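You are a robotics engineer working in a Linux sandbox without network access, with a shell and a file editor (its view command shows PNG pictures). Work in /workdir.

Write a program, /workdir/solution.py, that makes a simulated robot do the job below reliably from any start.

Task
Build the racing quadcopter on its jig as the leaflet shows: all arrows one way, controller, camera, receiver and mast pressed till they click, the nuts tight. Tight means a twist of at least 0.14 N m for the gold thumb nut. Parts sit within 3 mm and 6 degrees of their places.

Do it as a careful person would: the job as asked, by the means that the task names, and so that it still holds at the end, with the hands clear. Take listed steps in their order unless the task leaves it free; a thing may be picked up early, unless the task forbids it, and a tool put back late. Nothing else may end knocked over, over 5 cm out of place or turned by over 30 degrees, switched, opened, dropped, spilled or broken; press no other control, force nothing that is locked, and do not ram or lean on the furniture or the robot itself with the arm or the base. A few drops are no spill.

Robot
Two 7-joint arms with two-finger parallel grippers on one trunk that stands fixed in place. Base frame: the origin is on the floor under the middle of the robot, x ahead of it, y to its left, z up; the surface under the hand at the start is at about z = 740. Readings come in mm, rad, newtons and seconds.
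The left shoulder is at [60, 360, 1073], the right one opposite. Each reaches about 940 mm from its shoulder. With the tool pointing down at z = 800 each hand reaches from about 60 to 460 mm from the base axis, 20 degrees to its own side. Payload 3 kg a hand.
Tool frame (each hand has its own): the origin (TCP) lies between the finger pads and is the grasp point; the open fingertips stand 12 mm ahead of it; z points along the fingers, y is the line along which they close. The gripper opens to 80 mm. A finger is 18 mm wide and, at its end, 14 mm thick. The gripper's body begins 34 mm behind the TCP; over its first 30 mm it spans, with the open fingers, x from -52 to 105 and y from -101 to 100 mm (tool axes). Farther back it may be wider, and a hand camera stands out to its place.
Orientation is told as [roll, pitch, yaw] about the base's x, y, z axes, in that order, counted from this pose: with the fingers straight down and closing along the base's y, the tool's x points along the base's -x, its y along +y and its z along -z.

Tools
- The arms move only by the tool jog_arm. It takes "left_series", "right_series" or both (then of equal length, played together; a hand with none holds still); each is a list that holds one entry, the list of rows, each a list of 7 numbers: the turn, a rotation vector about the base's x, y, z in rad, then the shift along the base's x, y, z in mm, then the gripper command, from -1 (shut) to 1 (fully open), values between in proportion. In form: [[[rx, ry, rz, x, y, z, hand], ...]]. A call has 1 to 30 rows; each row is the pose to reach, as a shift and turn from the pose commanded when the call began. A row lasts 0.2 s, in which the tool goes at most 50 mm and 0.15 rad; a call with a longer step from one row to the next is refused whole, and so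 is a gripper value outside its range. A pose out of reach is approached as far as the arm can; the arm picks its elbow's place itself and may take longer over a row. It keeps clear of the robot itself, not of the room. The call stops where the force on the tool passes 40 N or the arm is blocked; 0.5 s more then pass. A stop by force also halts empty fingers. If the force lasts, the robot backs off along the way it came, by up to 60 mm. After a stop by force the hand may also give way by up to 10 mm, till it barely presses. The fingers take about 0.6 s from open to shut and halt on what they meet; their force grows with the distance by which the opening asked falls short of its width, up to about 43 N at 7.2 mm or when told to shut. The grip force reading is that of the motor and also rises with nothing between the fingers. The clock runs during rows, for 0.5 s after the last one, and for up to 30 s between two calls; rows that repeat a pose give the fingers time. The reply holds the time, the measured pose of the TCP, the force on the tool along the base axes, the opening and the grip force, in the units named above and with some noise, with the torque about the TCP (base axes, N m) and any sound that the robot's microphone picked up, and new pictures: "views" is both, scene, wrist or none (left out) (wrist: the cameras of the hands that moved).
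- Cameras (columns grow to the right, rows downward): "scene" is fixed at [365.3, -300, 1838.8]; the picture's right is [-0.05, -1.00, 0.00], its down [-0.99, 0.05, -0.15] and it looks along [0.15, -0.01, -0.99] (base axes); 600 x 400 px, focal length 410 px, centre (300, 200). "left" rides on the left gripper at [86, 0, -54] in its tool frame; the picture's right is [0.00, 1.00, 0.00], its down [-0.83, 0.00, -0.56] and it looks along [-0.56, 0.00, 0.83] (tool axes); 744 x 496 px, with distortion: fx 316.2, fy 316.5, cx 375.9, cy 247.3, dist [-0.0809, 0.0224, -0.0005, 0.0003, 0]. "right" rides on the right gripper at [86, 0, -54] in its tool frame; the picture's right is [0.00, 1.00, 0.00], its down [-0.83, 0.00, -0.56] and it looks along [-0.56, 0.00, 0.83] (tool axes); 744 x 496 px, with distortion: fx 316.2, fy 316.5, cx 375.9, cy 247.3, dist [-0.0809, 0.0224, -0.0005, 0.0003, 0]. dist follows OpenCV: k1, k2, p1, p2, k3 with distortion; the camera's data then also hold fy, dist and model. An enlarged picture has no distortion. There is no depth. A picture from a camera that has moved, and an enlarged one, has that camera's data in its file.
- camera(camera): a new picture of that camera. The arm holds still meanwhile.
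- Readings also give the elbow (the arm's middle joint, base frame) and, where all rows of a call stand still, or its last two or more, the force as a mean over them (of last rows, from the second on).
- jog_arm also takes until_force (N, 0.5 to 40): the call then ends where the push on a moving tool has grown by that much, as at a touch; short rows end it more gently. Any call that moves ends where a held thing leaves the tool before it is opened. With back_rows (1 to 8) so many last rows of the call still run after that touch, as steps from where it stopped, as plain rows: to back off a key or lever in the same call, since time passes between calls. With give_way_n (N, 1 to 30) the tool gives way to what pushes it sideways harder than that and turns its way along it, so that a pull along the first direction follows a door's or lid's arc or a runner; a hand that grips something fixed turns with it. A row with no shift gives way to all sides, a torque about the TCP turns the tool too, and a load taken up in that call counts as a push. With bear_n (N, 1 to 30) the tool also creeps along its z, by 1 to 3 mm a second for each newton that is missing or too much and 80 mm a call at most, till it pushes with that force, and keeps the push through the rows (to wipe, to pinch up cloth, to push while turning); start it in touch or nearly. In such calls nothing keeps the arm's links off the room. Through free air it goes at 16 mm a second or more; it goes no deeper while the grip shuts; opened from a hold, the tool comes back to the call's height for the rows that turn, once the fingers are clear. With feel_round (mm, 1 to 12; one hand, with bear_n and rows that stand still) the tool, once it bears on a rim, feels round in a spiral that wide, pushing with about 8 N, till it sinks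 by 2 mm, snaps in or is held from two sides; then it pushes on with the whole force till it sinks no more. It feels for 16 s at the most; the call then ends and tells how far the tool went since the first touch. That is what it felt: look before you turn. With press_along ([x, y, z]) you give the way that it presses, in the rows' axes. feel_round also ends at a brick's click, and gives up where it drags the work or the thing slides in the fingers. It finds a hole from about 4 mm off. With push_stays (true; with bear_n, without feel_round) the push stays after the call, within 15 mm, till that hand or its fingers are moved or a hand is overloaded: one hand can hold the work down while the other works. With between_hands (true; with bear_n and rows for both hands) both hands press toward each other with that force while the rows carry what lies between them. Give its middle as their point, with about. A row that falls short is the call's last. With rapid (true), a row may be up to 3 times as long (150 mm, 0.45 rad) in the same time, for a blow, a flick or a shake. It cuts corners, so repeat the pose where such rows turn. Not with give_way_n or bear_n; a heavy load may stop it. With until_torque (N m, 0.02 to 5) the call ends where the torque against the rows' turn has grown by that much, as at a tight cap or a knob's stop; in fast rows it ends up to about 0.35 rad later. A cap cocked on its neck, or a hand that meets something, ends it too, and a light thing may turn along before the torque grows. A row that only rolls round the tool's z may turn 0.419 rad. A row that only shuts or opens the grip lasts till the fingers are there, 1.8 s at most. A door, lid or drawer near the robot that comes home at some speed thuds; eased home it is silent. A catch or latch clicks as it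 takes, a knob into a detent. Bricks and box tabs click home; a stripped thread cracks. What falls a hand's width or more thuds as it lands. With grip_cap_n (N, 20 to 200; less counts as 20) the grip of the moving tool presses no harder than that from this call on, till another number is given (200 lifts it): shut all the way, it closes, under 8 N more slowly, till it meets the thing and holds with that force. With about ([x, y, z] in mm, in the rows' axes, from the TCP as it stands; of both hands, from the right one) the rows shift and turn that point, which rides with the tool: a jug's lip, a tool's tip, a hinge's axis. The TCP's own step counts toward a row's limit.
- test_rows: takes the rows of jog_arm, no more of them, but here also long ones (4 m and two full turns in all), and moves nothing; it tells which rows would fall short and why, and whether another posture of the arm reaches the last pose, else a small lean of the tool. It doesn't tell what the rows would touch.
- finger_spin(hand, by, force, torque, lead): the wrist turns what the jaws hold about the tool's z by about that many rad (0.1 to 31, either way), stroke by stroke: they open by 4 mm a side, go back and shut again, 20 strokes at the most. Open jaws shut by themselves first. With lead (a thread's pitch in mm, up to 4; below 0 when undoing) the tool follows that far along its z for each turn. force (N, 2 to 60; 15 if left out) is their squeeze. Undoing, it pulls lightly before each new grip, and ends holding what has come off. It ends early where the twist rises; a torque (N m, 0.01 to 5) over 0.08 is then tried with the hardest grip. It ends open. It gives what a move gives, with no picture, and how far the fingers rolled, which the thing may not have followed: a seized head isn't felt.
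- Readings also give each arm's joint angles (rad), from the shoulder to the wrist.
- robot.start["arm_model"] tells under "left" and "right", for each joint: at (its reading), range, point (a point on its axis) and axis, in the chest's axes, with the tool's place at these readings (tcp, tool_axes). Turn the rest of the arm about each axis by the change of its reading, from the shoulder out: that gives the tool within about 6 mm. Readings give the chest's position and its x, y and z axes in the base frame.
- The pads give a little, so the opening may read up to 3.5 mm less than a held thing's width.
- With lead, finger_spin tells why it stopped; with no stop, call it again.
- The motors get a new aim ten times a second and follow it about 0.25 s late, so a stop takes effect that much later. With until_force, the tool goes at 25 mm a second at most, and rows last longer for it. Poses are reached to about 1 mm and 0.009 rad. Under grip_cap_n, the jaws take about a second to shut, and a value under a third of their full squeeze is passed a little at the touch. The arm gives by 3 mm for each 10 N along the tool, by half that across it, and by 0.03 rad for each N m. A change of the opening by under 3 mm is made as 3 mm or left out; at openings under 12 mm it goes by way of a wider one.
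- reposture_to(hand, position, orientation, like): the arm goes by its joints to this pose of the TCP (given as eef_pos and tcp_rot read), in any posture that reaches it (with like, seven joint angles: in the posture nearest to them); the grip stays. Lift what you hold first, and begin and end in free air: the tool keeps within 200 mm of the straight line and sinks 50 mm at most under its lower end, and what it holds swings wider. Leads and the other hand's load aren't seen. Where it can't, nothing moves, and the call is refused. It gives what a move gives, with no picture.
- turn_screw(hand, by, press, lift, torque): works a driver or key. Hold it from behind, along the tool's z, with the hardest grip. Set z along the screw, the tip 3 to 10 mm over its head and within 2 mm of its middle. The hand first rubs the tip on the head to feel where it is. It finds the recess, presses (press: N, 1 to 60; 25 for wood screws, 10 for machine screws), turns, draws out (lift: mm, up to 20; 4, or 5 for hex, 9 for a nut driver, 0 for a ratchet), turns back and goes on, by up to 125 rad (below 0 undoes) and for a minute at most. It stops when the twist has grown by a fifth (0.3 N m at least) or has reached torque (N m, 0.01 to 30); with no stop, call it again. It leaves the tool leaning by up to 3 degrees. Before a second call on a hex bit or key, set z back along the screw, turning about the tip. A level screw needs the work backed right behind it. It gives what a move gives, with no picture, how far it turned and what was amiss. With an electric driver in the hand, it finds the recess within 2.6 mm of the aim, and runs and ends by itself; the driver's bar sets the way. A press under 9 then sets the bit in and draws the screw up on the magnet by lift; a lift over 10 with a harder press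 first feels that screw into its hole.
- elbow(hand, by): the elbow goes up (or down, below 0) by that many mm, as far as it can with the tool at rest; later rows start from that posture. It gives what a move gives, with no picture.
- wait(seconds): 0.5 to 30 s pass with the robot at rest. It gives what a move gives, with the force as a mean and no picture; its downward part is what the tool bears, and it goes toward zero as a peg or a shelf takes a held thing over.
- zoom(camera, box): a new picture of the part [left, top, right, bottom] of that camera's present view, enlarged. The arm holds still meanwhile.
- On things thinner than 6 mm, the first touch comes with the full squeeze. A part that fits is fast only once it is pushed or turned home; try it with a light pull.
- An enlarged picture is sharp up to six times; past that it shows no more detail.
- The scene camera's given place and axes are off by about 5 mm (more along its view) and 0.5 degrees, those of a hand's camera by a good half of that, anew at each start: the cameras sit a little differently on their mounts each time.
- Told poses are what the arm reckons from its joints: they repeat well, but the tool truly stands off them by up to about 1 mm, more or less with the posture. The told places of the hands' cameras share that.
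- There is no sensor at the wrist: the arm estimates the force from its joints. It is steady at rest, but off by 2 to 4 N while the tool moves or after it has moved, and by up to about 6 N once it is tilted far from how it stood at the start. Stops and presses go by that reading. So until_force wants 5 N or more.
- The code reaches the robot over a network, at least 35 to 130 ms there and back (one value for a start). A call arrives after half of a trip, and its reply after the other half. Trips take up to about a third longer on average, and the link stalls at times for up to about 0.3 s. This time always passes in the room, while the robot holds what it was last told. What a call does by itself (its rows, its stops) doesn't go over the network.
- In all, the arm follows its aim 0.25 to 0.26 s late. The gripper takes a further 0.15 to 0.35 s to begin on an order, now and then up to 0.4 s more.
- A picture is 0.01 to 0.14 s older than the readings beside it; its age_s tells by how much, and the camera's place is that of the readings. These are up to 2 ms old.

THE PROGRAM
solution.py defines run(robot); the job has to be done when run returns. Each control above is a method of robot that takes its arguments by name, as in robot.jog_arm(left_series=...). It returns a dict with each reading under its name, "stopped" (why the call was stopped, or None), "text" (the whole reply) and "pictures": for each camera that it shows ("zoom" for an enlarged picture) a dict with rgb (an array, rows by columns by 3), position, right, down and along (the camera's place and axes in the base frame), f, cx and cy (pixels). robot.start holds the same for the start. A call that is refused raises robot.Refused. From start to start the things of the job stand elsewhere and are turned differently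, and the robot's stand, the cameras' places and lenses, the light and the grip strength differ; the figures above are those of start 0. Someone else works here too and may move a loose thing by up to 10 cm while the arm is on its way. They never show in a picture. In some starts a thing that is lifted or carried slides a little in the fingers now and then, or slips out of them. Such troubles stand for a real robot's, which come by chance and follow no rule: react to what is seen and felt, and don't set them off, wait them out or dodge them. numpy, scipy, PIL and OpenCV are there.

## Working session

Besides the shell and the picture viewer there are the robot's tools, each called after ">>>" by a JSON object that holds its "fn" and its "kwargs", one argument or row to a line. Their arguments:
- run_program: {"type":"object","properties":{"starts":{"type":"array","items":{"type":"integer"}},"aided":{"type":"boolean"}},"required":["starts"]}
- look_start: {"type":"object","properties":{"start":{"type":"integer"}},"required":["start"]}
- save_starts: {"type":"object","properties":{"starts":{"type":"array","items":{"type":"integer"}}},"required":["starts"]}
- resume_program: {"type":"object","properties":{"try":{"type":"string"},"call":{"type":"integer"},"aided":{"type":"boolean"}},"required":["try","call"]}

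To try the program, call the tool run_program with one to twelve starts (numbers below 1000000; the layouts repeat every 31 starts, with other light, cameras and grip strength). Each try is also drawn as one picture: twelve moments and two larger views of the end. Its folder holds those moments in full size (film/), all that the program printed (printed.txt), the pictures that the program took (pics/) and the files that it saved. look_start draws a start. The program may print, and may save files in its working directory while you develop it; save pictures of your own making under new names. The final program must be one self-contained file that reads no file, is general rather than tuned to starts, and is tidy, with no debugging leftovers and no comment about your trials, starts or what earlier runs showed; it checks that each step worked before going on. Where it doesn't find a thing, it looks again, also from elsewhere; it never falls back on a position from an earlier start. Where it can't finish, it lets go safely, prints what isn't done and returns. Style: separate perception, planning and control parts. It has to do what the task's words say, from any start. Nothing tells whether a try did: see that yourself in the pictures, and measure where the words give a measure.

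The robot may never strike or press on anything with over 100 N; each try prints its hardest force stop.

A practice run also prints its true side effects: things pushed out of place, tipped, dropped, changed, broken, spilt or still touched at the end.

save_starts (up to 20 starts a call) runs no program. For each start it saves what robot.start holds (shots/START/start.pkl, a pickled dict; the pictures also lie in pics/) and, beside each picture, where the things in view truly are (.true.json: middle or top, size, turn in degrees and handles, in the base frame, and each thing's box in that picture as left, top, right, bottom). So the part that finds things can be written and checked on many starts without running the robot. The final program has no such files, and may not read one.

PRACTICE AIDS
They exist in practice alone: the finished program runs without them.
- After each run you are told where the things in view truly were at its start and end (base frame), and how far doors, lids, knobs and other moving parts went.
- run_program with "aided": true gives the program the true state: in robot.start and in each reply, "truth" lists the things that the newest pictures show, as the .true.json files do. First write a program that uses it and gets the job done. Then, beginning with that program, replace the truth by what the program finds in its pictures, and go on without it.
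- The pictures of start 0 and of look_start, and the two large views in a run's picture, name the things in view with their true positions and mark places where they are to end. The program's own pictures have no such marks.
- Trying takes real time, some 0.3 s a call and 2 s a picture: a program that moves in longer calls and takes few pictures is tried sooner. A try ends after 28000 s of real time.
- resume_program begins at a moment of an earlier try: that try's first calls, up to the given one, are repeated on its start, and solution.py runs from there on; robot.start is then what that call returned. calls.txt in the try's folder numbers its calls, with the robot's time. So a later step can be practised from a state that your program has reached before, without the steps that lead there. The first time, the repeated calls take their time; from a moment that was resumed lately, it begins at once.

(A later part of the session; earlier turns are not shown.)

```bash
cd /workdir && ls src bak | head -60 && wc -l src/*.py && cat solution.py | head
```

```text
bak:
dev_loader.py
g_plan_ctx6.py
j_job_ctx6.py
resume_loader.py
resume_loader2.py
solution_031.py
solution_034.py
solution_040.py
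solution_048.py
src_033
src_034
src_040
src_048
src_ctx10_start
src_ctx11_start
src_ctx12_start
src_ctx13_start
src_ctx14_start
src_ctx15_start
src_ctx4
src_ctx5_start
src_ctx6_start
src_ctx7_start
src_ctx8_start
src_ctx9_start
src_prewrap

src:
a_geometry.py
b_models.py
c_world.py
d_vision.py
e_detect.py
f_sense.py
g_arm.py
h_route.py
i_grasp.py
j_tactics.py
k_hand.py
l_rig.py
m_job.py
   280 src/a_geometry.py
   210 src/b_models.py
   166 src/c_world.py
   238 src/d_vision.py
   441 src/e_detect.py
   239 src/f_sense.py
    84 src/g_arm.py
   140 src/h_route.py
   284 src/i_grasp.py
   183 src/j_tactics.py
   136 src/k_hand.py
   254 src/l_rig.py
   372 src/m_job.py
  3027 total
exec(open('/workdir/dev.py').read())
LIMIT=15; inject4({5:2,14:2})
```

```bash
cd /workdir && cat src/j_*.py
```

```text
# =====================================================================================
# Planning, part 4: what to do next with a part.
# A goal is what the part is wanted for: a seat to fill, or a far part to draw nearer with it.
# =====================================================================================

Move = namedtuple("Move", "side grasp direct")  # direct: in this grasp the part can serve its goal at once


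def turn_between(start, end):
    return norm(step_between(start, end)[3:])


class Tactics:
    def __init__(self, world, planners):
        self.world, self.planners, self.verdicts = world, planners, {}

    def nearest_side(self, thing):
        return min(self.planners, key=lambda side: norm(thing.middle - self.planners[side].arm.shoulder))

    def side_for(self, goal):
        return self.nearest_side(goal) if isinstance(goal, Thing) else "right"

    def last_seat(self, thing):
        return self.world.open_seats(thing.kind)[-1]

    def strain(self, side, pose):
        return strain(self.planners[side].arm.stretch(pose))

    def easy(self, side, grasp):
        return grasp.roomy and self.strain(side, grasp.pose) == 0 and not (grasp.pinch.skew and grasp.pinch.cost > 3)

    def can_take(self, side, grasp):
        """Whether the arm gets to the grasp, to the place above it, and to the place from which it looks at it."""
        planner = self.planners[side]
        if not planner.reaches(grasp.pose):
            return False
        poses = planner.viewpoint(grasp.pose), planner.hover(grasp.pose, FULLY_OPEN, None)
        return poses[0] is not None and planner.reaches(*poses, grasp.pose)

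    def all_grasps(self, thing, things):
        """Pairs of side and grasp that are not plainly too far; the skew ones come last."""
        for pinches in (PINCHES[thing.kind], skew_pinches(thing)):
            for grasp, side in itertools.product(grasps(self.world, thing, things, pinches), ("right", "left")):
                if self.planners[side].arm.stretch(grasp.pose) < WRIST_REACH:
                    yield side, grasp

    def seat_poses(self, seat, load, start):
        """The (tool pose, opening to let go) pairs with which the right hand can seat the load, best first."""
        options = seat_options(self.world, seat, load)
        options.sort(key=lambda option: option[0] + 0.1 * turn_between(start, option[1])
                     + 0.15 * abs(heading_of(option[1])))
        return ((pose, opening) for _, pose, opening in options if self.planners["right"].reaches(pose))

    def strokes(self, target, load, things):
        """The strokes on a far part that the nearer arm can make with this load, best first."""
        planner = self.planners[self.nearest_side(target)]
        for start, pull, cost in itertools.islice(strokes(self.world, load, target, planner.arm, things), 40):
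            if planner.reaches(start, raised(start, 40)):
                pulls = (pull, pull * min(1, 45 / norm(pull)))
                yield from itertools.islice(
                    (Stroke(start, pull, cost) for pull in pulls if planner.reaches(start, shift(*pull) @ start)), 1)

    def least_stroke_cost(self, target):
        """What the best stroke on a far part would cost, however the motor arm had to be held for it."""
        middles = [thing.middle for thing in [target] + self.world.loose() if thing.kind not in HOES]
        case = "stroke", len(self.world.fixed()), *np.round(np.ravel(middles) / 4)
        if case not in self.verdicts:
            things = self.world.others(target, *self.world.loose(*HOES))
            firsts = [next(self.strokes(target, load, things), None) for load in hoe_loads()]
            self.verdicts[case] = min((stroke.cost for stroke in firsts if stroke), default=np.inf)
        return self.verdicts[case]

    def serves(self, thing, grasp, goal):
        load = load_of(thing, grasp.pose, grasp.pinch)
        if isinstance(goal, Thing):
            stroke = is_hoe(load) and next(self.strokes(goal, load, self.world.others(thing, goal)), None)
            return stroke and stroke.cost < self.least_stroke_cost(goal) + 1.5
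        return grasp.firm and any(self.seat_poses(goal, load, grasp.pose))

    def first_release(self, thing, grasp):
        load = load_of(thing, grasp.pose, grasp.pinch)
        return next(iter(releases(self.world.level, load)), None)

    def promising(self, thing, goal, things):
        """Whether a part that lay there could next be used for the goal, or at least be turned toward upright."""
        side, turns = self.side_for(goal), turns_to_upright(thing.kind)[rest_of(thing.kind, thing.pose)]
        for grasp in grasps(self.world, thing, things, PINCHES[thing.kind]):
            if self.easy(side, grasp):
                release = turns and self.first_release(thing, grasp)
                useful = release and release.turns < turns if turns else self.serves(thing, grasp, goal)
                if useful and self.can_take(side, grasp):
                    return True
        return False

    def set_downs(self, side, load, start, goal, avoid=(), picky=True):
        """Tool poses at which to let go of the load, each with the part's pose then; if picky, nearer its goal."""
        world, thing, planner = self.world, load.thing, self.planners[side]
        things = world.others(thing)
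        later = things + ([] if isinstance(goal, Thing) else world.to_come(goal))
        spots = free_spots(world, thing, [planner.arm.shoulder, self.planners[self.side_for(goal)].arm.shoulder], avoid)
        for release, spot in itertools.product(releases(world.level, load)[:2], spots):
            ahead = heading_of(start) - heading_of(release.pose @ inverse(load.hold))
            frames = np.array([flat(*spot, 0, ahead + k * np.pi / 6) for k in sorted(range(-6, 6), key=abs)])
            tools = frames @ release.pose @ inverse(load.hold)
            points = placed(frames @ release.rest, part_points(thing.kind))
            free = world.heights(points[..., :2], ROOMY, things).max(1) < world.level + 1
            free &= (world.clutter_at(points) > world.level + 1).mean(1) < 0.1
            free &= hand_rise(world, tools, opening_for(load), things, WIDE) < 0.6
            usable = ((tool, frame @ release.rest) for frame, tool in zip(frames[free], tools[free])
                      if self.strain(side, tool) == 0 and planner.reaches(tool, raised(tool, 80))
                      and (not picky or self.promising(Thing(thing.kind, frame @ release.rest, 2.0), goal, later)))
            yield from itertools.islice(usable, 2)

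    def ways_to_be_rid_of(self, side, load, start, goal, avoid):
        """Set-downs that bring the load nearer to its goal, then any others, and last the place that it came from."""
        for picky in (True, False):
            yield from itertools.islice(self.set_downs(side, load, start, goal, avoid, picky), 4)
        tool = load.thing.pose @ inverse(load.hold)
        rise = max(0.0, hand_rise(self.world, tool[None], load.pinch.width, self.world.others(load.thing))[0])
        if rise < 6:
            yield raised(tool, rise), load.thing.pose

    def direct_moves(self, thing, goal, start):
        side, options = self.side_for(goal), grasps(self.world, thing, self.world.others(thing), PINCHES[thing.kind])
        for grasp in sorted(options, key=lambda grasp: self.effort(side, grasp, start)):
            if self.strain(side, grasp.pose) < 3 and self.serves(thing, grasp, goal) and self.can_take(side, grasp):
                yield Move(side, grasp, True)

    def effort(self, side, grasp, start):
        return (grasp.cost + 0.25 * turn_between(start, grasp.pose) + 0.1 * abs(heading_of(grasp.pose))
                + self.strain(side, grasp.pose) + (side == "left") * (0.3 + max(0.0, -grasp.pose[1, 3]) / 150))

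    def moves(self, thing, goal, at_once, starts):
        """The ways to take a part with the hands that stand at these starts, best first."""
        if at_once and self.side_for(goal) in starts:
            yield from self.direct_moves(thing, goal, starts[self.side_for(goal)])
        ranked = []
        for side, grasp in self.all_grasps(thing, self.world.others(thing)):
            release = side in starts and self.first_release(thing, grasp)
            if release:
                ranked.append((10 * release.turns + release.cost + self.effort(side, grasp, starts[side]), side, grasp))
        reachable = (entry for entry in sorted(ranked, key=lambda entry: entry[0]) if self.can_take(*entry[1:]))
        for _, side, grasp in itertools.islice(reachable, 12):
            load = load_of(thing, grasp.pose, grasp.pinch)
            if any(self.set_downs(side, load, grasp.pose, goal)):
                yield Move(side, grasp, False)

    def awkward(self, thing):
        """Whether a part would be hard to take, if it stayed where it is until its turn."""
        place = thing.kind, *np.round(thing.middle / 4)
        if place not in self.verdicts:
            later = self.world.fixed() + self.world.to_come(self.last_seat(thing))
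            self.verdicts[place] = not any(self.easy(side, grasp) and self.can_take(side, grasp)
                                           for side, grasp in self.all_grasps(thing, later))
        return self.verdicts[place]

    def fewest_in_the_way(self, thing, ways):
        """The loose parts that block that one of the ways which has the fewest; a way is a test for one part."""
        near = [other for other in self.world.loose() if other is not thing and norm(other.middle - thing.middle) < 330]
        blockers = ([other for other in near if blocks(other)] for blocks in itertools.islice(ways, 25))
        return min(blockers, key=len, default=None)

    def pinch_blockers(self, thing):
        """The loose parts that keep the hands from a part; None if no hand would reach it even without them."""
        return self.fewest_in_the_way(thing, (
            lambda other, grasp=grasp: hand_rise(self.world, grasp.pose[None], grasp.opening, [other])[0] > 0.05
            for side, grasp in self.all_grasps(thing, self.world.fixed()) if self.can_take(side, grasp)))

    def stroke_blockers(self, target):
        """The loose parts that are in the way of drawing a far part nearer; None if it cannot be done anyhow."""
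        def blocks(other, stroke, load):
            shares = np.linspace(0, min(1, 70 / norm(stroke.pull)), 8)[:, None, None]
            bar = apply(load.hold, part_points(load.thing.kind))
            hand = np.vstack([bar, finger_points(load.pinch.width), PALM_POINTS])
            outline = at_height(apply(target.pose, part_points(target.kind))[:, :2], target.low[2] + 4)
            points = np.vstack([outline, apply(stroke.start, hand)]) + shares * stroke.pull
            return (other.heights(points, WIDE + 2) > points[..., 2] - 3).any()

        options = [(stroke, load) for load in hoe_loads()
                   for stroke in itertools.islice(self.strokes(target, load, self.world.fixed()), 3)]
        options.sort(key=lambda option: option[0].cost)
        ways = (functools.partial(blocks, stroke=stroke, load=load) for stroke, load in options)
        return self.fewest_in_the_way(target, ways)
```

```bash
cd /workdir && cat src/m_*.py
```

```text
# =====================================================================================
# Control, part 3: handling one part
# =====================================================================================

NUT_TORQUE, NUT_LEAD, SPINS = 0.22, 0.8, 4
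NUT_GRIP = 15.5  # how high over a nut's underside the tool stands to spin it
STANDS_PROUD = {None: 2.0, "click": 3.5, "thread": 6.2}  # how high over its seat a part may come to rest, by fastening
NUDGES = (0.0, 0.0, 0.015, -0.015)  # how far the part is turned from where it seems to fit, at each try


class Handler:
    def __init__(self, rig, scout, tactics):
        self.rig, self.scout, self.tactics, self.world = rig, scout, tactics, scout.world

    def approach(self, thing, goal, at_once):
        """Brings a hand to where it sees the part from close by, and returns it; None if there is no way to take it."""
        starts = {side: hand.pose for side, hand in self.rig.hands.items()}
        for side, grasp, _ in itertools.islice(self.tactics.moves(thing, goal, at_once, starts), 6):
            viewpoint = self.rig.planners[side].viewpoint(grasp.pose)
            if self.rig.travel(self.rig.hands[side], viewpoint, grasp.pose):
                return self.rig.hands[side]
        return None

    def take(self, hand, thing, goal, at_once):
        """Picks up the part in front of the hand. Returns the move that it made, or None if the hand is still empty."""
        if not self.scout.inspect(hand, thing):
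            log.say("not there", thing.kind, thing.middle.round())  #dev
            return self.scout.find_again(thing, thing.middle)
        for move in itertools.islice(self.tactics.moves(thing, goal, at_once, {hand.side: hand.pose}), 6):
            above = self.rig.planners[hand.side].hover(move.grasp.pose, FULLY_OPEN, None)
            if self.rig.travel(hand, above, move.grasp.pose):
                log("take", thing.kind, hand.side, "direct" if move.direct else "skew" if move.grasp.pinch.skew else "relay", np.round(move.grasp.pinch.point), round(move.grasp.cost, 2), move.grasp.pose[:3, 3], round(np.arcsin(move.grasp.pose[2, 0]) / DEG), round(heading_of(move.grasp.pose) / DEG), round(hand.arm.stretch(move.grasp.pose)))  #dev
                self.world.misses.append((thing.kind, move.grasp.pinch, thing.middle))
                if self.pinch(hand, thing, move.grasp):
                    self.world.misses.clear()
                    for pose in way_out(self.world, hand.load, hand.pose):
                        log.say("way out", thing.kind, (pose - hand.pose)[:3, 3])  #dev
                        hand.creep(pose, 3, until_force=8)
                    hand.creep(raised(hand.pose, 12), 4)
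                    self.rig.lift_clear(hand, 20)
                    self.scout.measure_load(hand)
                    return move
                hand.go(raised(hand.pose, above[2, 3] - hand.pose[2, 3]))
                return self.scout.take_stock([hand.look()])
        return None

    def pinch(self, hand, thing, grasp):
        """Lowers the fingers round the part and shuts them. Returns whether they hold it."""
        height, pinch = grasp.pose[2, 3], grasp.pinch
        feel = ("plate" in thing.kind
                and finger_rise(self.world, grasp.pose[None], grasp.opening, self.world.others(thing))[0] > -1.5)
        hand.grip(grasp.opening)
        if (hand.touch(raised(grasp.pose, 3), 5, 9, 0)
                or hand.touch(raised(grasp.pose, -4 * feel), 1.0, 5, height + 1.5)):
            if hand.pose[2, 3] > height + 2 + 1.5 * feel:
                log.say("bumped", thing.kind, (hand.pose - grasp.pose)[:3, 3])  #dev
                return False
            hand.creep(raised(hand.pose, 1.1), 2)
        elif feel:
            hand.creep(grasp.pose, 2)
        load = load_of(thing, hand.pose, pinch)
        hand.grip(0.0)
        log("gripped", hand.width, round(pinch.width, 1))  #dev
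        thinnest = 1 if thing.kind in HOES else 7  # a part in a skew pinch may turn its thin side to the pads
        least = thinnest if pinch.skew else max(1, pinch.width - 4.5)
        if not least < hand.width < pinch.width + 2.5 + 6 * pinch.skew:
            log.say("missed", thing.kind, hand.width)  #dev
            hand.grip(grasp.opening)
            return False
        hand.load, hand.least_width = load, thinnest if pinch.skew else max(1, hand.width - 4.5)
        return True

    def let_go(self, hand, thing, opening, pose, doubt):
        hand.load = None
        hand.grip(opening)
        thing.put(pose, doubt)
        hand.creep(raised(hand.pose, 10), 4)
        self.rig.lift_clear(hand)

    def carry(self, hand, plan):
        """Takes the load above the first tool pose of a plan that the arm gets to, and returns the plan's entry.

        An entry is (tool pose, least height above it, anything else, later tool poses).
        The plan is made anew if the part slides.
        """
        for _ in range(4):
            for entry in itertools.islice(plan(), 10):
                above = self.rig.planners[hand.side].hover(entry[0], hand.width + 1.5, hand.load, entry[1])
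                if self.rig.travel(hand, above, entry[0], *entry[3:]):
                    break
            else:
                return None
            hold = hand.load.hold
            if self.scout.measure_load(hand):
                return entry[0], entry[0] @ hold, entry[2]
        return None

    def set_down(self, hand, goal, avoid=()):
        """Puts the load on a free spot of the table."""
        def plan():
            ways = self.tactics.ways_to_be_rid_of(hand.side, hand.load, hand.pose, goal, avoid)
            return ((tool, 10, pose) for tool, pose in ways)

        thing, entry = hand.load.thing, self.carry(hand, plan)
        if entry is None:
            raise Unfinished(f"there is no place to set the {thing.kind} down")
        tool, planned, rest = entry
        log("set down", thing.kind, rest[:3, 3], round(np.arcsin(tool[2, 0]) / DEG), round(heading_of(tool) / DEG))  #dev
        sunk = lowest(thing.shape, planned) - lowest(thing.shape, tool @ hand.load.hold)
        floor = tool[2, 3] + sunk
        if not hand.touch(raised(tool, sunk + 3), 4, 7, 0):
            hand.touch(raised(tool, sunk - 0.4), 1.2, 6, floor + 1.5)
        settles = hand.load.pinch.skew or to_topple(hand.load)
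        self.let_go(hand, thing, opening_for(hand.load), rest, 2.0)
        if settles:
            self.scout.find_again(thing, thing.middle)

    def draw_near(self, hand, target):
        """Draws a far part toward the robot with the end of the motor arm in the hand."""
        things = self.world.others(target, hand.load.thing)
        entry = self.carry(hand, lambda: ((stroke.start, 25, stroke.pull, shift(*stroke.pull) @ stroke.start)
                                          for stroke in self.tactics.strokes(target, hand.load, things)))
        if entry:
            _, hoe, pull = entry
            tool = hoe @ inverse(hand.load.hold)
            log("stroke", target.kind, target.middle.round(), pull.round(), round(np.arcsin(hoe[2, 0]) / DEG), round(hand.arm.stretch(tool)))  #dev
            hand.creep(raised(tool, 15), 5)
            if hand.touch(tool, 3, 6, 0):
                tool = raised(tool, hand.pose[2, 3] - tool[2, 3] + 1.5)
            hand.creep(shift(*pull) @ tool, 6, until_force=12)
            target.put(shift(*(hand.pose - tool)[:2, 3]) @ target.pose, 10.0)
            hand.creep(shift(*-6 * unit(pull) + 12 * UP) @ hand.pose, 4)
        self.set_down(hand, self.tactics.last_seat(hand.load.thing), [target])
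        if entry:
            self.scout.find_again(target, target.middle)

    def line_up(self, hand, seat, tool):
        """Measures the load and the build in one picture from just over the pins. Returns the tool's pose to seat."""
        shape = hand.load.thing.shape
        hand.creep(raised(tool, seat.entry + 6), 5, until_force=9)
        hand.hold_still()
        corners, home = shape.corners * 1.15, self.world.jig.pose @ seat.pose
        view = hand.look(np.vstack([apply(hand.pose @ hand.load.hold, corners), apply(home, corners),
                                    apply(home, box(-35, 35, -35, 35, 0, 0))]))
        self.scout.measure_load(hand, view)
        home = build_fit(self.world, view.behind([(shape, hand.pose @ hand.load.hold)])).pose @ seat.pose
        if seat.kind in ROUND:
            home = home @ turn(z=wrap(heading_of(hand.pose) - heading_of(home @ inverse(hand.load.hold))))
        return home @ inverse(hand.load.hold)

    def lower(self, hand, seat, tool, feel):
        """Lowers the load over its pins, feeling round for them if allowed. Returns whether it went down."""
        proud = tool[2, 3] + STANDS_PROUD[seat.fastening]
        for height in (4.0, 2.2, 0.8):
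            hand.creep(raised(tool, seat.entry + height), 3)
        hand.sounds = ""
        if not hand.touch(raised(tool, seat.entry - 4), 1.0, 6, proud):
            hand.touch(raised(tool, -2.5), 3, 9, proud)
        elif feel and hand.pose[2, 3] > proud:
            hand.jog(np.zeros((2, 6)), bear_n=9, feel_round=3)
            log.say("felt", seat.kind, (hand.pose - tool)[:3, 3], hand.stopped)  #dev
            if norm((hand.pose - tool)[:2, 3]) > 4.5:  # it slid off beside the pins
                return False
            tool[:2, 3] = hand.pose[:2, 3]
        log("  down", step_between(tool, hand.pose) * [1, 1, 1, 57, 57, 57], hand.force)  #dev
        return hand.pose[2, 3] < proud

    def press_home(self, hand, tool):
        """Presses the load, harder each time, and returns whether it clicked."""
        for force in (27, 31, 34):
            if not hand.sounds:
                hand.creep(raised(tool, -14), 1.5, until_force=force)
                log("  pressed", step_between(tool, hand.pose) * [1, 1, 1, 57, 57, 57], hand.force, hand.sounds)  #dev
        return bool(hand.sounds)

    def tighten(self, hand, opening, home):
        """Lets the nut go on its stud, centres the fingers on it and runs it down. Returns whether it stayed on.

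        The hand never lifts a nut that it has spun, as the whole build would come along.
        """
        load, hand.load = hand.load, None
        x, y, height = (hand.pose @ load.hold)[:3, 3]
        tool = flat(x, y, height + NUT_GRIP, heading_of(hand.pose)) @ TOOL_DOWN
        for _ in range(3):
            hand.grip(opening)
            hand.creep(tool, 3)
            hand.grip(0.0)
            log("  nut", hand.width, hand.pose[:3, 3] - home[:3, 3])  #dev
            if abs(hand.width - load.pinch.width) > 3.5:
                return False
            for _ in range(SPINS):
                hand.use("finger_spin", by=25, force=15, torque=NUT_TORQUE, lead=NUT_LEAD)
                log("  spun", hand.pose[:3, 3] - home[:3, 3], hand.stopped)  #dev
                if hand.stopped:
                    break
            if SPINS < 3: return True  #dev
            if "torque asked for" in (hand.stopped or ""):
                return True
            log.say("not tight", hand.stopped)  #dev
            tool[2, 3] = np.clip(hand.pose[2, 3], home[2, 3] + NUT_GRIP, height + NUT_GRIP)
        print("A nut may not be tight.")
        return True

    def leave_on_seat(self, hand, seat, opening):
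        """Lets go of a part that has gone down its pins, and makes sure that it sits there."""
        thing, home = hand.load.thing, self.world.jig.pose @ seat.pose
        seated = seat.fastening != "thread" or self.tighten(hand, opening, home)
        self.let_go(hand, thing, opening, home, 0.0)
        if seated and (seat.fastening or self.scout.finds_seated(hand, seat)):
            thing.seat = seat
            log("SEATED", seat.kind)  #dev
        else:
            log.say("not seated", seat.kind)  #dev
            self.scout.find_again(thing, thing.middle)

    def fit(self, hand, seat):
        """Brings the load over its pins, lowers it onto them and makes it fast.

        If that fails, the load is set aside and the build is looked over.
        """
        world, thing, planner = self.world, hand.load.thing, self.rig.planners[hand.side]
        for tool, opening in itertools.islice(self.tactics.seat_poses(seat, hand.load, hand.pose), 6):
            above = planner.hover(raised(tool, seat.entry), hand.width + 1.5, hand.load)
            if self.rig.travel(hand, above, tool):
                break
        else:
            return self.set_down(hand, seat)
        home = world.jig.pose @ seat.pose
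        for number, nudge in enumerate(NUDGES):
            tool = moved(self.line_up(hand, seat, tool), [0, 0, 0, 0, 0, nudge])
            seated = shift(*(home - tool @ hand.load.hold)[:3, 3]) @ tool
            if hand.load.pinch.skew or hand_rise(world, seated[None], opening, world.others(thing))[0] > 2:
                log.say("slid too far", seat.kind)  #dev
                break
            if self.lower(hand, seat, tool, number > 0) and (seat.fastening != "click" or self.press_home(hand, tool)):
                return self.leave_on_seat(hand, seat, opening)
            log.say("no entry", seat.kind, round(hand.pose[2, 3] - tool[2, 3], 1))  #dev
            hand.creep(raised(hand.pose, tool[2, 3] + seat.entry + 4 - hand.pose[2, 3]), 4)
        self.rig.lift_clear(hand, 10)
        self.set_down(hand, seat)
        return self.scout.take_stock(self.scout.look_at(home[:3, 3]))


# =====================================================================================
# Control, part 4: the order of work
# =====================================================================================

TABLE_LEVEL = 740.0  # roughly; the jig's pictures tell it better


class Job:
    def __init__(self, robot):
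        self.world = World(TABLE_LEVEL)
        log.world = self.world  #dev
        self.rig = Rig(robot, self.world)
        self.scout, self.tactics = Scout(self.rig, self.world), Tactics(self.world, self.rig.planners)
        self.handler = Handler(self.rig, self.scout, self.tactics)
        self.tidied, self.tried = Counter(), Counter()

    def advance(self, thing, goal, at_once, waiting=()):
        """One step toward using a part for its goal or, if not at once, toward having it ready on a free spot.

        Waiting are the parts for whose sake this is done. Returns whether there was anything that could be done.
        """
        cover = [other for other in self.world.loose() if other not in (thing, *waiting) and other.lies_on(thing)]
        hand = None if cover else self.handler.approach(thing, goal, at_once)
        if hand is None:
            return self.make_way(thing, cover, (*waiting, thing))
        place = thing.middle
        try:
            move = self.handler.take(hand, thing, goal, at_once)
            if move and move.direct:
                (self.handler.draw_near if isinstance(goal, Thing) else self.handler.fit)(hand, goal)
            elif move:
                self.handler.set_down(hand, goal, waiting)
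        except Dropped:
            log.say("dropped", thing.kind, hand.pose[:3, 3].round())  #dev
            hand.load = None
            self.scout.find_again(thing, np.r_[hand.pose[:2, 3], self.world.level])
        if "plate" in thing.kind and self.scout.missing_kinds():
            self.scout.take_stock(self.scout.look_at(place))
        return True

    def move_aside(self, blockers, waiting):
        return any(self.advance(other, self.tactics.last_seat(other), False, waiting)
                   for other in sorted(blockers or [], key=lambda other: other.middle[0]) if other not in waiting)

    def make_way(self, thing, cover, waiting):
        """One step toward getting at a part: moves another aside, looks again, or draws it nearer with a motor arm."""
        tactics, hoes = self.tactics, [hoe for hoe in self.world.loose(*HOES) if hoe not in waiting]
        log("blocked", thing.kind, thing.middle.round(), [other.kind for other in waiting])  #dev
        if len(waiting) > 4:
            return False
        if self.move_aside(cover or tactics.pinch_blockers(thing), waiting):
            return True
        if thing.doubt > SECOND_LOOK:
            self.scout.review(thing)
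            return True
        blockers = tactics.stroke_blockers(thing) if hoes and not cover else None
        log("  stroke blockers", blockers and [other.kind for other in blockers])  #dev
        if blockers is None:
            return False
        if self.move_aside(blockers, waiting):
            return True
        if np.isinf(tactics.least_stroke_cost(thing)):
            return False
        start = self.rig.hands[tactics.nearest_side(thing)].pose
        hoes.sort(key=lambda hoe: norm(hoe.middle - thing.middle) + 500 * tactics.awkward(hoe)
                  - 1000 * any(tactics.direct_moves(hoe, thing, start)))
        return any(self.advance(hoe, thing, True, waiting) for hoe in hoes)

    def tidy(self, seat):
        """Moves those parts to free spots that lie on the jig, or that would be hard to take at their turn."""
        stuck = []
        while True:
            things = [thing for thing in self.world.loose()
                      if thing not in stuck and self.tidied[thing.kind] < 6 + 3 * KIT[thing.kind]
                      and (thing.reaches_over(self.world.jig) and thing.kind != seat.kind
                           or self.tactics.awkward(thing))]
            if not things:
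                return
            thing = min(things, key=lambda thing: thing.middle[0])
            log("tidy", thing.kind, thing.middle.round())  #dev
            if self.advance(thing, self.tactics.last_seat(thing), False):
                self.tidied[thing.kind] += 1
            else:
                stuck.append(thing)

    def work_on(self, seat):
        """One step toward filling the first open seat, unless it turns out that an earlier one is open again."""
        self.tidy(seat)
        if not self.world.loose(seat.kind):
            self.scout.search(seat.kind)
        if self.world.open_seats()[0] is not seat:
            return
        home, things = (self.world.jig.pose @ seat.pose)[:3, 3], self.world.loose(seat.kind)
        if not things:
            raise Unfinished(f"no {seat.kind} is to be seen")
        things.sort(key=lambda thing: norm(thing.middle - home) + 60 * self.tried[thing])
        self.tried[things[0]] += 1
        if not any(self.advance(thing, seat, True) for thing in things):
            raise Unfinished(f"the {seat.kind} cannot be reached")

    def build(self):
        """Fills the seats in their order."""
        steps = Counter()
        while seats := self.world.open_seats():
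            if len(SEATS) - len(seats) >= LIMIT: break  #dev
            steps[len(seats)] += 1
            if steps[len(seats)] > 16:
                raise Unfinished(f"the {seats[0].kind} does not go onto its place")
            self.work_on(seats[0])

    def withdraw(self):
        """Lowers whatever a hand still holds until it meets something, lets go, and parks the hand."""
        hand = self.rig.working
        if hand and hand.load:
            load, hand.load = hand.load, None
            hand.touch(raised(hand.pose, self.world.level - hand.pose[2, 3]), 6, 6, 0)
            hand.grip(opening_for(load))
        with contextlib.suppress(Unfinished):
            self.rig.park()


def run(robot):
    job = Job(robot)
    try:
        job.scout.survey()
        job.build()
    except Unfinished as trouble:
        print(f"Stopped: {trouble}. Not fitted: {', '.join(seat.kind for seat in job.world.open_seats())}.")
    job.withdraw()
```

```bash
cd /workdir && cat src/f_*.py | sed -n 1,240p; cat tmp/st.py
```

```text
# =====================================================================================
# Perception, part 3: keeping the world up to date from pictures
# =====================================================================================

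SURE = 0.53  # the score from which a thing counts as seen
FIRST_LOOK, SECOND_LOOK = 2.0, 1.5  # how far off (mm) a part may be after the survey, and after a search for it
WALL_GAP = 19.0  # between the table and the walls
FINGERS = Shape([(None, solid) for solid in finger_solids(FULLY_OPEN)])
SEARCH_ORDER = ("bottom plate", "top plate", "deck plate", "orange arm", "white arm", "mast", "power board",
                "controller", "receiver", "camera", "standoff", "nut")


def mount_from_fingers(view, tool):
    """A picture of the open fingers in the tool's frame, its camera set to where it truly sits."""
    view = view.within(tool)
    view.hiders, view.mask = [], None
    steps = grid((7, 0.5), (7, 0.5), (9, 1.5), 0, 0, 0)
    steps[:, :3] = steps[:, :3] @ view.camera[:3, :3].T
    rough = best_step(FINGERS, np.eye(4), [view], steps, 0.3)[0]
    fit = refine(FINGERS, rough, [view], [2, 2, 2, 0.001, 0.001, 0.001], (1, 0.6, 0.4))
    view.camera = inverse(fit.pose) @ view.camera
    return view


def calibrate(mounts, finger_views, shots, jig):
    """Refines the cameras' mounts and the jig's pose together. A shot is (number of its mount, tool pose, view)."""
    def mount(k, numbers):
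        return mounts[k] @ motion(numbers[6 * k + 6:6 * k + 12])

    sights = [(FINGERS, view, lambda numbers, k=k: inverse(mount(k, numbers))) for k, view in enumerate(finger_views)]
    sights += [(SHAPES["jig"], view,
                lambda numbers, k=k, tool=tool: inverse(tool @ mount(k, numbers)) @ moved(jig, numbers))
               for k, tool, view in shots]
    spreads = np.r_[3, 3, 1, 0.001, 0.001, 0.02, np.tile([1, 1, 1, 0.006, 0.006, 0.006], len(mounts))]
    numbers = align(sights, spreads, (4, 2.5, 1.5, 1, 0.6, 0.4), 400)[0]
    return [mount(k, numbers) for k in range(len(mounts))], moved(jig, numbers)


def hidden_by(views, things):
    return [view.behind([thing.body for thing in things]) for view in views]


def find_furniture(world, views):
    """Adds the leaflets and the walls behind the table's edges."""
    for entry in find_leaflets(views, world.jig.pose):
        world.things.append(Thing("leaflet", entry.pose, 2 + 30 * (entry.score < 0.55)))
    views = hidden_by(views, world.things[1:])
    for heading in (-np.pi / 2, 0):
        out, distance, score = find_table_edge(views, world.jig.pose, heading)
        if score > 0.3:
            world.walls.append((out, distance + WALL_GAP))


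def find_holders(world, views):
    """Adds the rack and the peg strip, which stand beside the jig."""
    views = hidden_by(views, [thing for thing in world.things if thing is not world.jig])
    for kind in ("rack", "peg strip"):
        fixtures = [thing for thing in world.things if thing.kind in ("jig", "rack")]
        entry = find_wooden(kind, views, world.level, world.jig.middle - [0, 110, 0], fixtures)
        log("found", kind, entry.pose[:2, 3].round(), round(yaw_of(entry.pose) / DEG), round(entry.score, 2))  #dev
        if entry.score > 0.25:
            world.things.append(Thing(kind, entry.pose, 2.0))


def find_parts(world, views, kinds, tumbled=False):
    """Adds those parts of these kinds that are not yet known, and notes where doubtful ones lie."""
    views = hidden_by(views, [thing for thing in world.things
                              if thing.kind == "leaflet" or "plate" in thing.kind and not thing.seat])
    for kind in kinds:
        for _ in range(2):
            own = hidden_by(views, [thing for thing in world.mistakable(kind)
                                    if "plate" not in kind and alike(thing.kind, kind)])
            count, usual = world.missing(kind), patterns(kind)[:USUAL_RESTS.get(kind, 1)]
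            known = [thing for thing in world.things if thing.kind not in KIT] + world.mistakable(kind)
            entries = distinct(find(world, usual, own, False), known) if count else []
            if tumbled and sum(entry.score > 0.72 for entry in entries) < count:
                entries += [entry for pattern in patterns(kind) for entry in find(world, [pattern], own, True)]
                entries = distinct(entries, known)
            for entry in entries[:count]:
                log("found", kind, apply(entry.pose, SHAPES[kind].middle).round(), round(entry.score, 2), round(tilt_of(entry.pose) / DEG))  #dev
                if entry.score > SURE:
                    thing = Thing(kind, entry.pose, SECOND_LOOK if tumbled else FIRST_LOOK)
                    if thing.low[2] < world.level - 1.5 and not thing.reaches_over(world.jig):
                        thing.put(laid_flat(kind, thing.pose, world.level, thing.middle + 1e4 * UP), thing.doubt)
                    world.things.append(thing)
                    views = hidden_by(views, [thing]) if "plate" in kind else views
                elif entry.score > 0.3:
                    world.hints.append(entry)


def find_everything(world, views):
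    find_furniture(world, views)
    find_parts(world, views, SEARCH_ORDER[:3])
    find_holders(world, views)
    find_parts(world, views, SEARCH_ORDER[3:])
    find_clutter(world, views)


def find_clutter(world, views):
    pitch, first = 5.0, np.array([30, -180])
    places = (np.stack(np.mgrid[:200, :340], -1) + first) * pitch
    views = hidden_by(views, [thing for thing in world.things if thing.kind == "leaflet"])
    heights = clutter_heights(views, world.things, places.reshape(-1, 2), world.level).reshape(places.shape[:2])
    heights = np.nan_to_num(heights, nan=5).astype(np.float32)
    heights = cv2.morphologyEx(heights, cv2.MORPH_OPEN, np.ones((2, 2), np.uint8))
    world.clutter = first - 1, np.pad(cv2.dilate(heights, np.ones((3, 3), np.uint8)), 1), pitch


def laid_flat(kind, pose, level, eye):
    """The nearest pose in which the thing rests on that level, moved along the line of sight."""
    shape, rest = SHAPES[kind], rests(kind)[rest_of(kind, pose)]
    up = rest[2, :3]
    if kind in ROUND and abs(up[2]) < 0.9:
        up = np.r_[unit(pose[2, :2]) * norm(up[:2]), up[2]]
    axis, middle = np.cross(pose[:3, :3] @ up, UP), apply(pose, shape.middle)
    pose = shift(*middle) @ turn(*unit(axis) * np.arcsin(min(norm(axis), 1))) @ shift(*-middle) @ pose
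    ray = middle - eye
    return shift(*ray * (level - lowest(shape, pose)) / ray[2]) @ pose


def resting_fit(world, thing, pose, view):
    """The fit of a loose part from about this pose, flat on what lies under it if that suits the picture."""
    kind, shape = thing.kind, thing.shape
    spins = 0 if kind in ROUND and pose[2, 2] > 0.9 else (0.11, max(0.02, 1.2 / shape.radius))
    rough = best_step(shape, pose, [view], grid((6, 1.2), (6, 1.2), 0, 0, 0, spins), 0.7)[0]
    fits = [refine(shape, start, [view], [3, 3, 2.5, 0.1, 0.1, 0.1], reaches, 300)
            for start, reaches in ((rough, (1.5, 1, 0.6, 0.4, 0.3)), (pose, (5, 3, 2, 1.2, 0.7, 0.4, 0.3)))]
    best = max(fits, key=lambda fit: fit.score)
    under = world.heights(apply(best.pose, part_points(kind))[:, :2], 0, [
        other for other in world.others(thing) if other.low[2] < lowest(shape, best.pose) + 1
        and other.kind != "leaflet" and (other.kind not in KIT or thing.lies_on(other))])
    flats = [refine(shape, laid_flat(kind, best.pose, level, view.eye), [view], [2, 2, 0.15, 0.001, 0.001, 0.1],
                    (1.5, 0.8, 0.4, 0.3), 300)
             for level in {world.level, *np.percentile(under, (30, 80), method="nearest")}]
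    flat_fit = max(flats, key=lambda fit: fit.score)
    log("  close", kind, round(best.score, 2), round(flat_fit.score, 2), round(tilt_of(best.pose) / DEG, 1))  #dev
    return max(flat_fit, best._replace(score=0.88 * best.score), key=lambda fit: fit.score)


def squared_rests(kind, pose, level):
    """A box-like part in all its rests on that level, with its sides in the places that they have in this pose."""
    x, y, _ = min(pose[:3, :3].T, key=lambda axis: abs(axis[2]))
    middle, body = apply(pose, SHAPES[kind].solids[0].middle), SHAPES[kind].solids[0].middle
    return [flat(*middle[:2], level, np.arctan2(y, x) + k * np.pi / 2) @ shift(*-apply(rest, body)[:2]) @ rest
            for rest in rests(kind) for k in range(4)]


def close_fit(world, thing, view):
    """A loose part's pose in a close picture, and its score."""
    def fit_from(start):
        pose, score = resting_fit(world, thing, start, view)
        pattern = patterns(thing.kind)[rest_of(thing.kind, pose)]
        if thing.kind not in BOXES:
            pose = right_way_round(pattern, pose, [view], [1, 1, 0.3, 0.01, 0.01, 0.05], (1, 0.6, 0.3))
        return Found(thing.kind, pose, score * min(1.0, pattern.scores(pose[None], [view])[0] / 0.5) ** 0.5)

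    fits = [fit_from(thing.pose @ flip) for flip in [np.eye(4)] + FLIPS.get(thing.kind, [])]
    best = max(fits, key=lambda fit: fit.score)
    if thing.kind in BOXES and 0.35 < best.score < 0.85:
        fits += map(fit_from, squared_rests(thing.kind, best.pose, max(world.level, thing.low[2])))
    return max(fits, key=lambda fit: fit.score)[1:]


def held_fit(view, tool, load):
    """The load with its pose in the fingers as the picture shows it, and a score. It may have slid."""
    def evidence(pose, score):  # a pose that hides much of the part has less to show for it
        return (score - 0.35) * len(outline(shape, pose, view, 500)[0])

    shape, view = load.thing.shape, view.within(tool)
    thin = 0.03 if "plate" in load.thing.kind else 0.006
    best = refine(shape, load.hold, [view], [1.0, 0.3, 0.25, thin, 0.012, 0.008], (1.5, 0.8, 0.4, 0.25, 0.2))
    slides = grid((12, 1), 0, (8, 1), 0, (0.36, max(0.03, 1 / shape.radius)), 0)
    roughs = [best_step(shape, load.hold, [view], slides, 0.5)]
    if load.pinch.axis is None and load.thing.kind not in ROUND:  # it may also have spun about the pin that is held
        pin_at, slides = shift(*load.pinch.point), grid((3, 1.5), (1.5, 1.5), (4.5, 1.5), 0, (0.15, 0.03), 0)
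        roughs += [best_step(shape, load.hold @ pin_at @ turn(z=spin) @ inverse(pin_at), [view], slides, 0.5)
                   for spin in np.arange(-36, 37, 2) * DEG]
    rough = max(roughs, key=lambda entry: evidence(*entry))[0]
    slid = refine(shape, rough, [view], [2, 0.5, 2, 0.03, 0.06, 0.02], (1.5, 1, 0.6, 0.4, 0.25, 0.2))
    log("  held", load.thing.kind, round(best.score, 2), step_between(load.hold, best.pose) * [1, 1, 1, 57, 57, 57], round(slid.score, 2), step_between(load.hold, slid.pose) * [1, 1, 1, 57, 57, 57])  #dev
    best = slid if evidence(*slid) > evidence(best.pose, best.score + 0.07) else best
    return load._replace(hold=best.pose), best.score


@functools.lru_cache(maxsize=2)
def build_shape(filled):
    """The jig with parts on these seats, as one shape. The motor arms' ends have too much play to go by."""
    members = [(SHAPES["jig"], np.eye(4))] + [(SHAPES[SEATS[k].kind], SEATS[k].pose) for k in filled]
    return Shape([(None, apply(pose, solid.corners)) for shape, pose in members for solid in shape.solids],
                 [(None, apply(pose, mark)) for shape, pose in members for _, mark in shape.marks],
                 trusted=lambda points: (points[:, 2] < 20.7) | (np.abs(points[:, 1]) < 30))


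def build_fit(world, view):
    """The jig's pose as this picture shows the jig and what is built on it."""
    shape = build_shape(tuple(k for k, seat in enumerate(SEATS) if world.occupant(seat)))
    rough = best_step(shape, world.jig.pose, [view], grid((2.5, 0.5), (2.5, 0.5), 0, 0, 0, 0), 0.25, 2500)[0]
    near, far = (refine(shape, start, [view], [1, 1, 0.25, 0.001, 0.001, 0.005], (*wide, 0.8, 0.5, 0.3, 0.25), 2500)
                 for start, wide in ((world.jig.pose, [1.5]), (rough, [])))
    fit = far if far.score > near.score + 0.02 else near
    log("  build", round(fit.score, 2), step_between(world.jig.pose, fit.pose) * [1, 1, 1, 57, 57, 57])  #dev
    return fit


def is_seated(world, seat, view):
    """Whether the picture shows a part on this seat, the right way round."""
    shape = SHAPES[seat.kind]
    home = build_fit(world, view.behind([(shape, world.jig.pose @ seat.pose)])).pose @ seat.pose
    bounds, reaches = [1.5, 1.5, 0.7, 0.02, 0.02, 0.04], (1.2, 0.7, 0.4, 0.3)
    fit = refine(shape, home, [view], bounds, (2,) + reaches)
    off = step_between(home, right_way_round(patterns(seat.kind)[0], fit.pose, [view], bounds, reaches))
    log("  seated?", seat.kind, round(fit.score, 2), off * [1, 1, 1, 57, 57, 57])  #dev
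    arrow_seen = shape.marks[0][0] is None or (arrow_match(shape, fit.pose, [view]) or 0) > 0.5
    turned = norm(off[3:5 if seat.kind in ROUND else 6])
    return arrow_seen and fit.score > 0.45 and norm(off[:3]) < 2.5 and turned < 5 * DEG


def missed_in(views, thing, world):
    """Whether the pictures show the place of a part well, and show that it is not there."""
    tall = [other for other in world.others(thing, world.jig)
            if other.high[2] > thing.high[2] and other.shape.radius > 50]
    views = best_views(thing.shape, thing.pose, hidden_by(views, tall), 3)
    points = apply(thing.pose, thing.shape.points)
    if not views or max(view.sees(points).mean() for view in views) < 0.8:
        return False
    poses = stepped(thing.shape, thing.pose, grid((3, 1.5), (3, 1.5), 0, 0, 0, 0))
    return patterns(thing.kind)[rest_of(thing.kind, thing.pose)].scores(poses, views).max() < 0.55


def knocked_off(views, thing, world):
    """Whether the pictures show enough of a part's seat, and show that it no longer sits there."""
    over = [other for other in world.others(thing)
            if other.kind in KIT and (not other.seat or other.low[2] > thing.low[2] + 1)]
    views = best_views(thing.shape, thing.pose, hidden_by(views, over)) if views else []
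    if not any(view.sees(apply(thing.pose, thing.shape.points)).mean() > 0.3 for view in views):
        return False
    pose, score = refine(thing.shape, thing.pose, views, [1.5, 1.5, 0.5, 0.01, 0.01, 0.02], (2, 1.2, 0.8), 200)
    log("  on seat?", thing.kind, round(score, 2), round(judge(patterns(thing.kind)[0], pose, views), 2))  #dev
    return score < 0.42 and judge(patterns(thing.kind)[0], pose, views) < 0.3
src=open('/workdir/tmp/mock.py').read().split("if __name__")[0]
real={}
exec(open('/workdir/tmp/load.py').read()); exec(src.split('\n',2)[2])
def state(run,ns,kind):
    """mock job in the state of the run's last views, with the missing kind found from them"""
    J=setup(int(run.split('start')[1])%31); w=J.world
    vs=[vload(run,n) for n in ns]; w0=vs[0][1]; d=pickle.load(open(f'runs/{run}/world.pkl','rb'))
    w.things,w.level,w.walls,w.clutter,w.jig=w0.things,w0.level,w0.walls,d['clutter'],w0.jig
    for t in w.things:
        if t.seat: t.seat=min(SEATS,key=lambda s:norm((w.jig.pose@s.pose-t.pose)[:3,3])+1e3*(s.kind!=t.kind))
    find_parts(w,[v[0] for v in vs],[kind],True)
    return J,w.things[-1],[v[0] for v in vs],vs[0][2]
def why(J,t):
    w,T=J.world,J.tactics; print(t.kind,t.middle.round(),'tilt',round(tilt_of(t.pose)/DEG),'cover',[o.kind for o in w.loose() if o is not t and o.lies_on(t)])
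    for name,things in (('all',w.others(t)),('fixed',w.fixed()),('none',[])):
        g=list(T.all_grasps(t,things)); ok=[(s,x) for s,x in g if T.can_take(s,x)]
        print(' ',name,len(g),'can take',len(ok),'release',sum(bool(T.first_release(t,x)) for s,x in ok),Counter((x.pinch.point if not x.pinch.skew else 'skew',x.pinch.axis if not x.pinch.skew else '') for s,x in ok))
    b=T.pinch_blockers(t); print('  blockers',b and [o.kind for o in b])
if __name__=='__main__':
    for s,n,k in ((44,111,'standoff'),(49,141,'top plate'),(53,144,'top plate')):
        J,t,vs,d=state(f'052_start{s}',range(n,n+3),k); why(J,t)
        if s==44: why(J,min(J.world.loose('nut'),key=lambda o:norm(o.middle-t.middle)))
```

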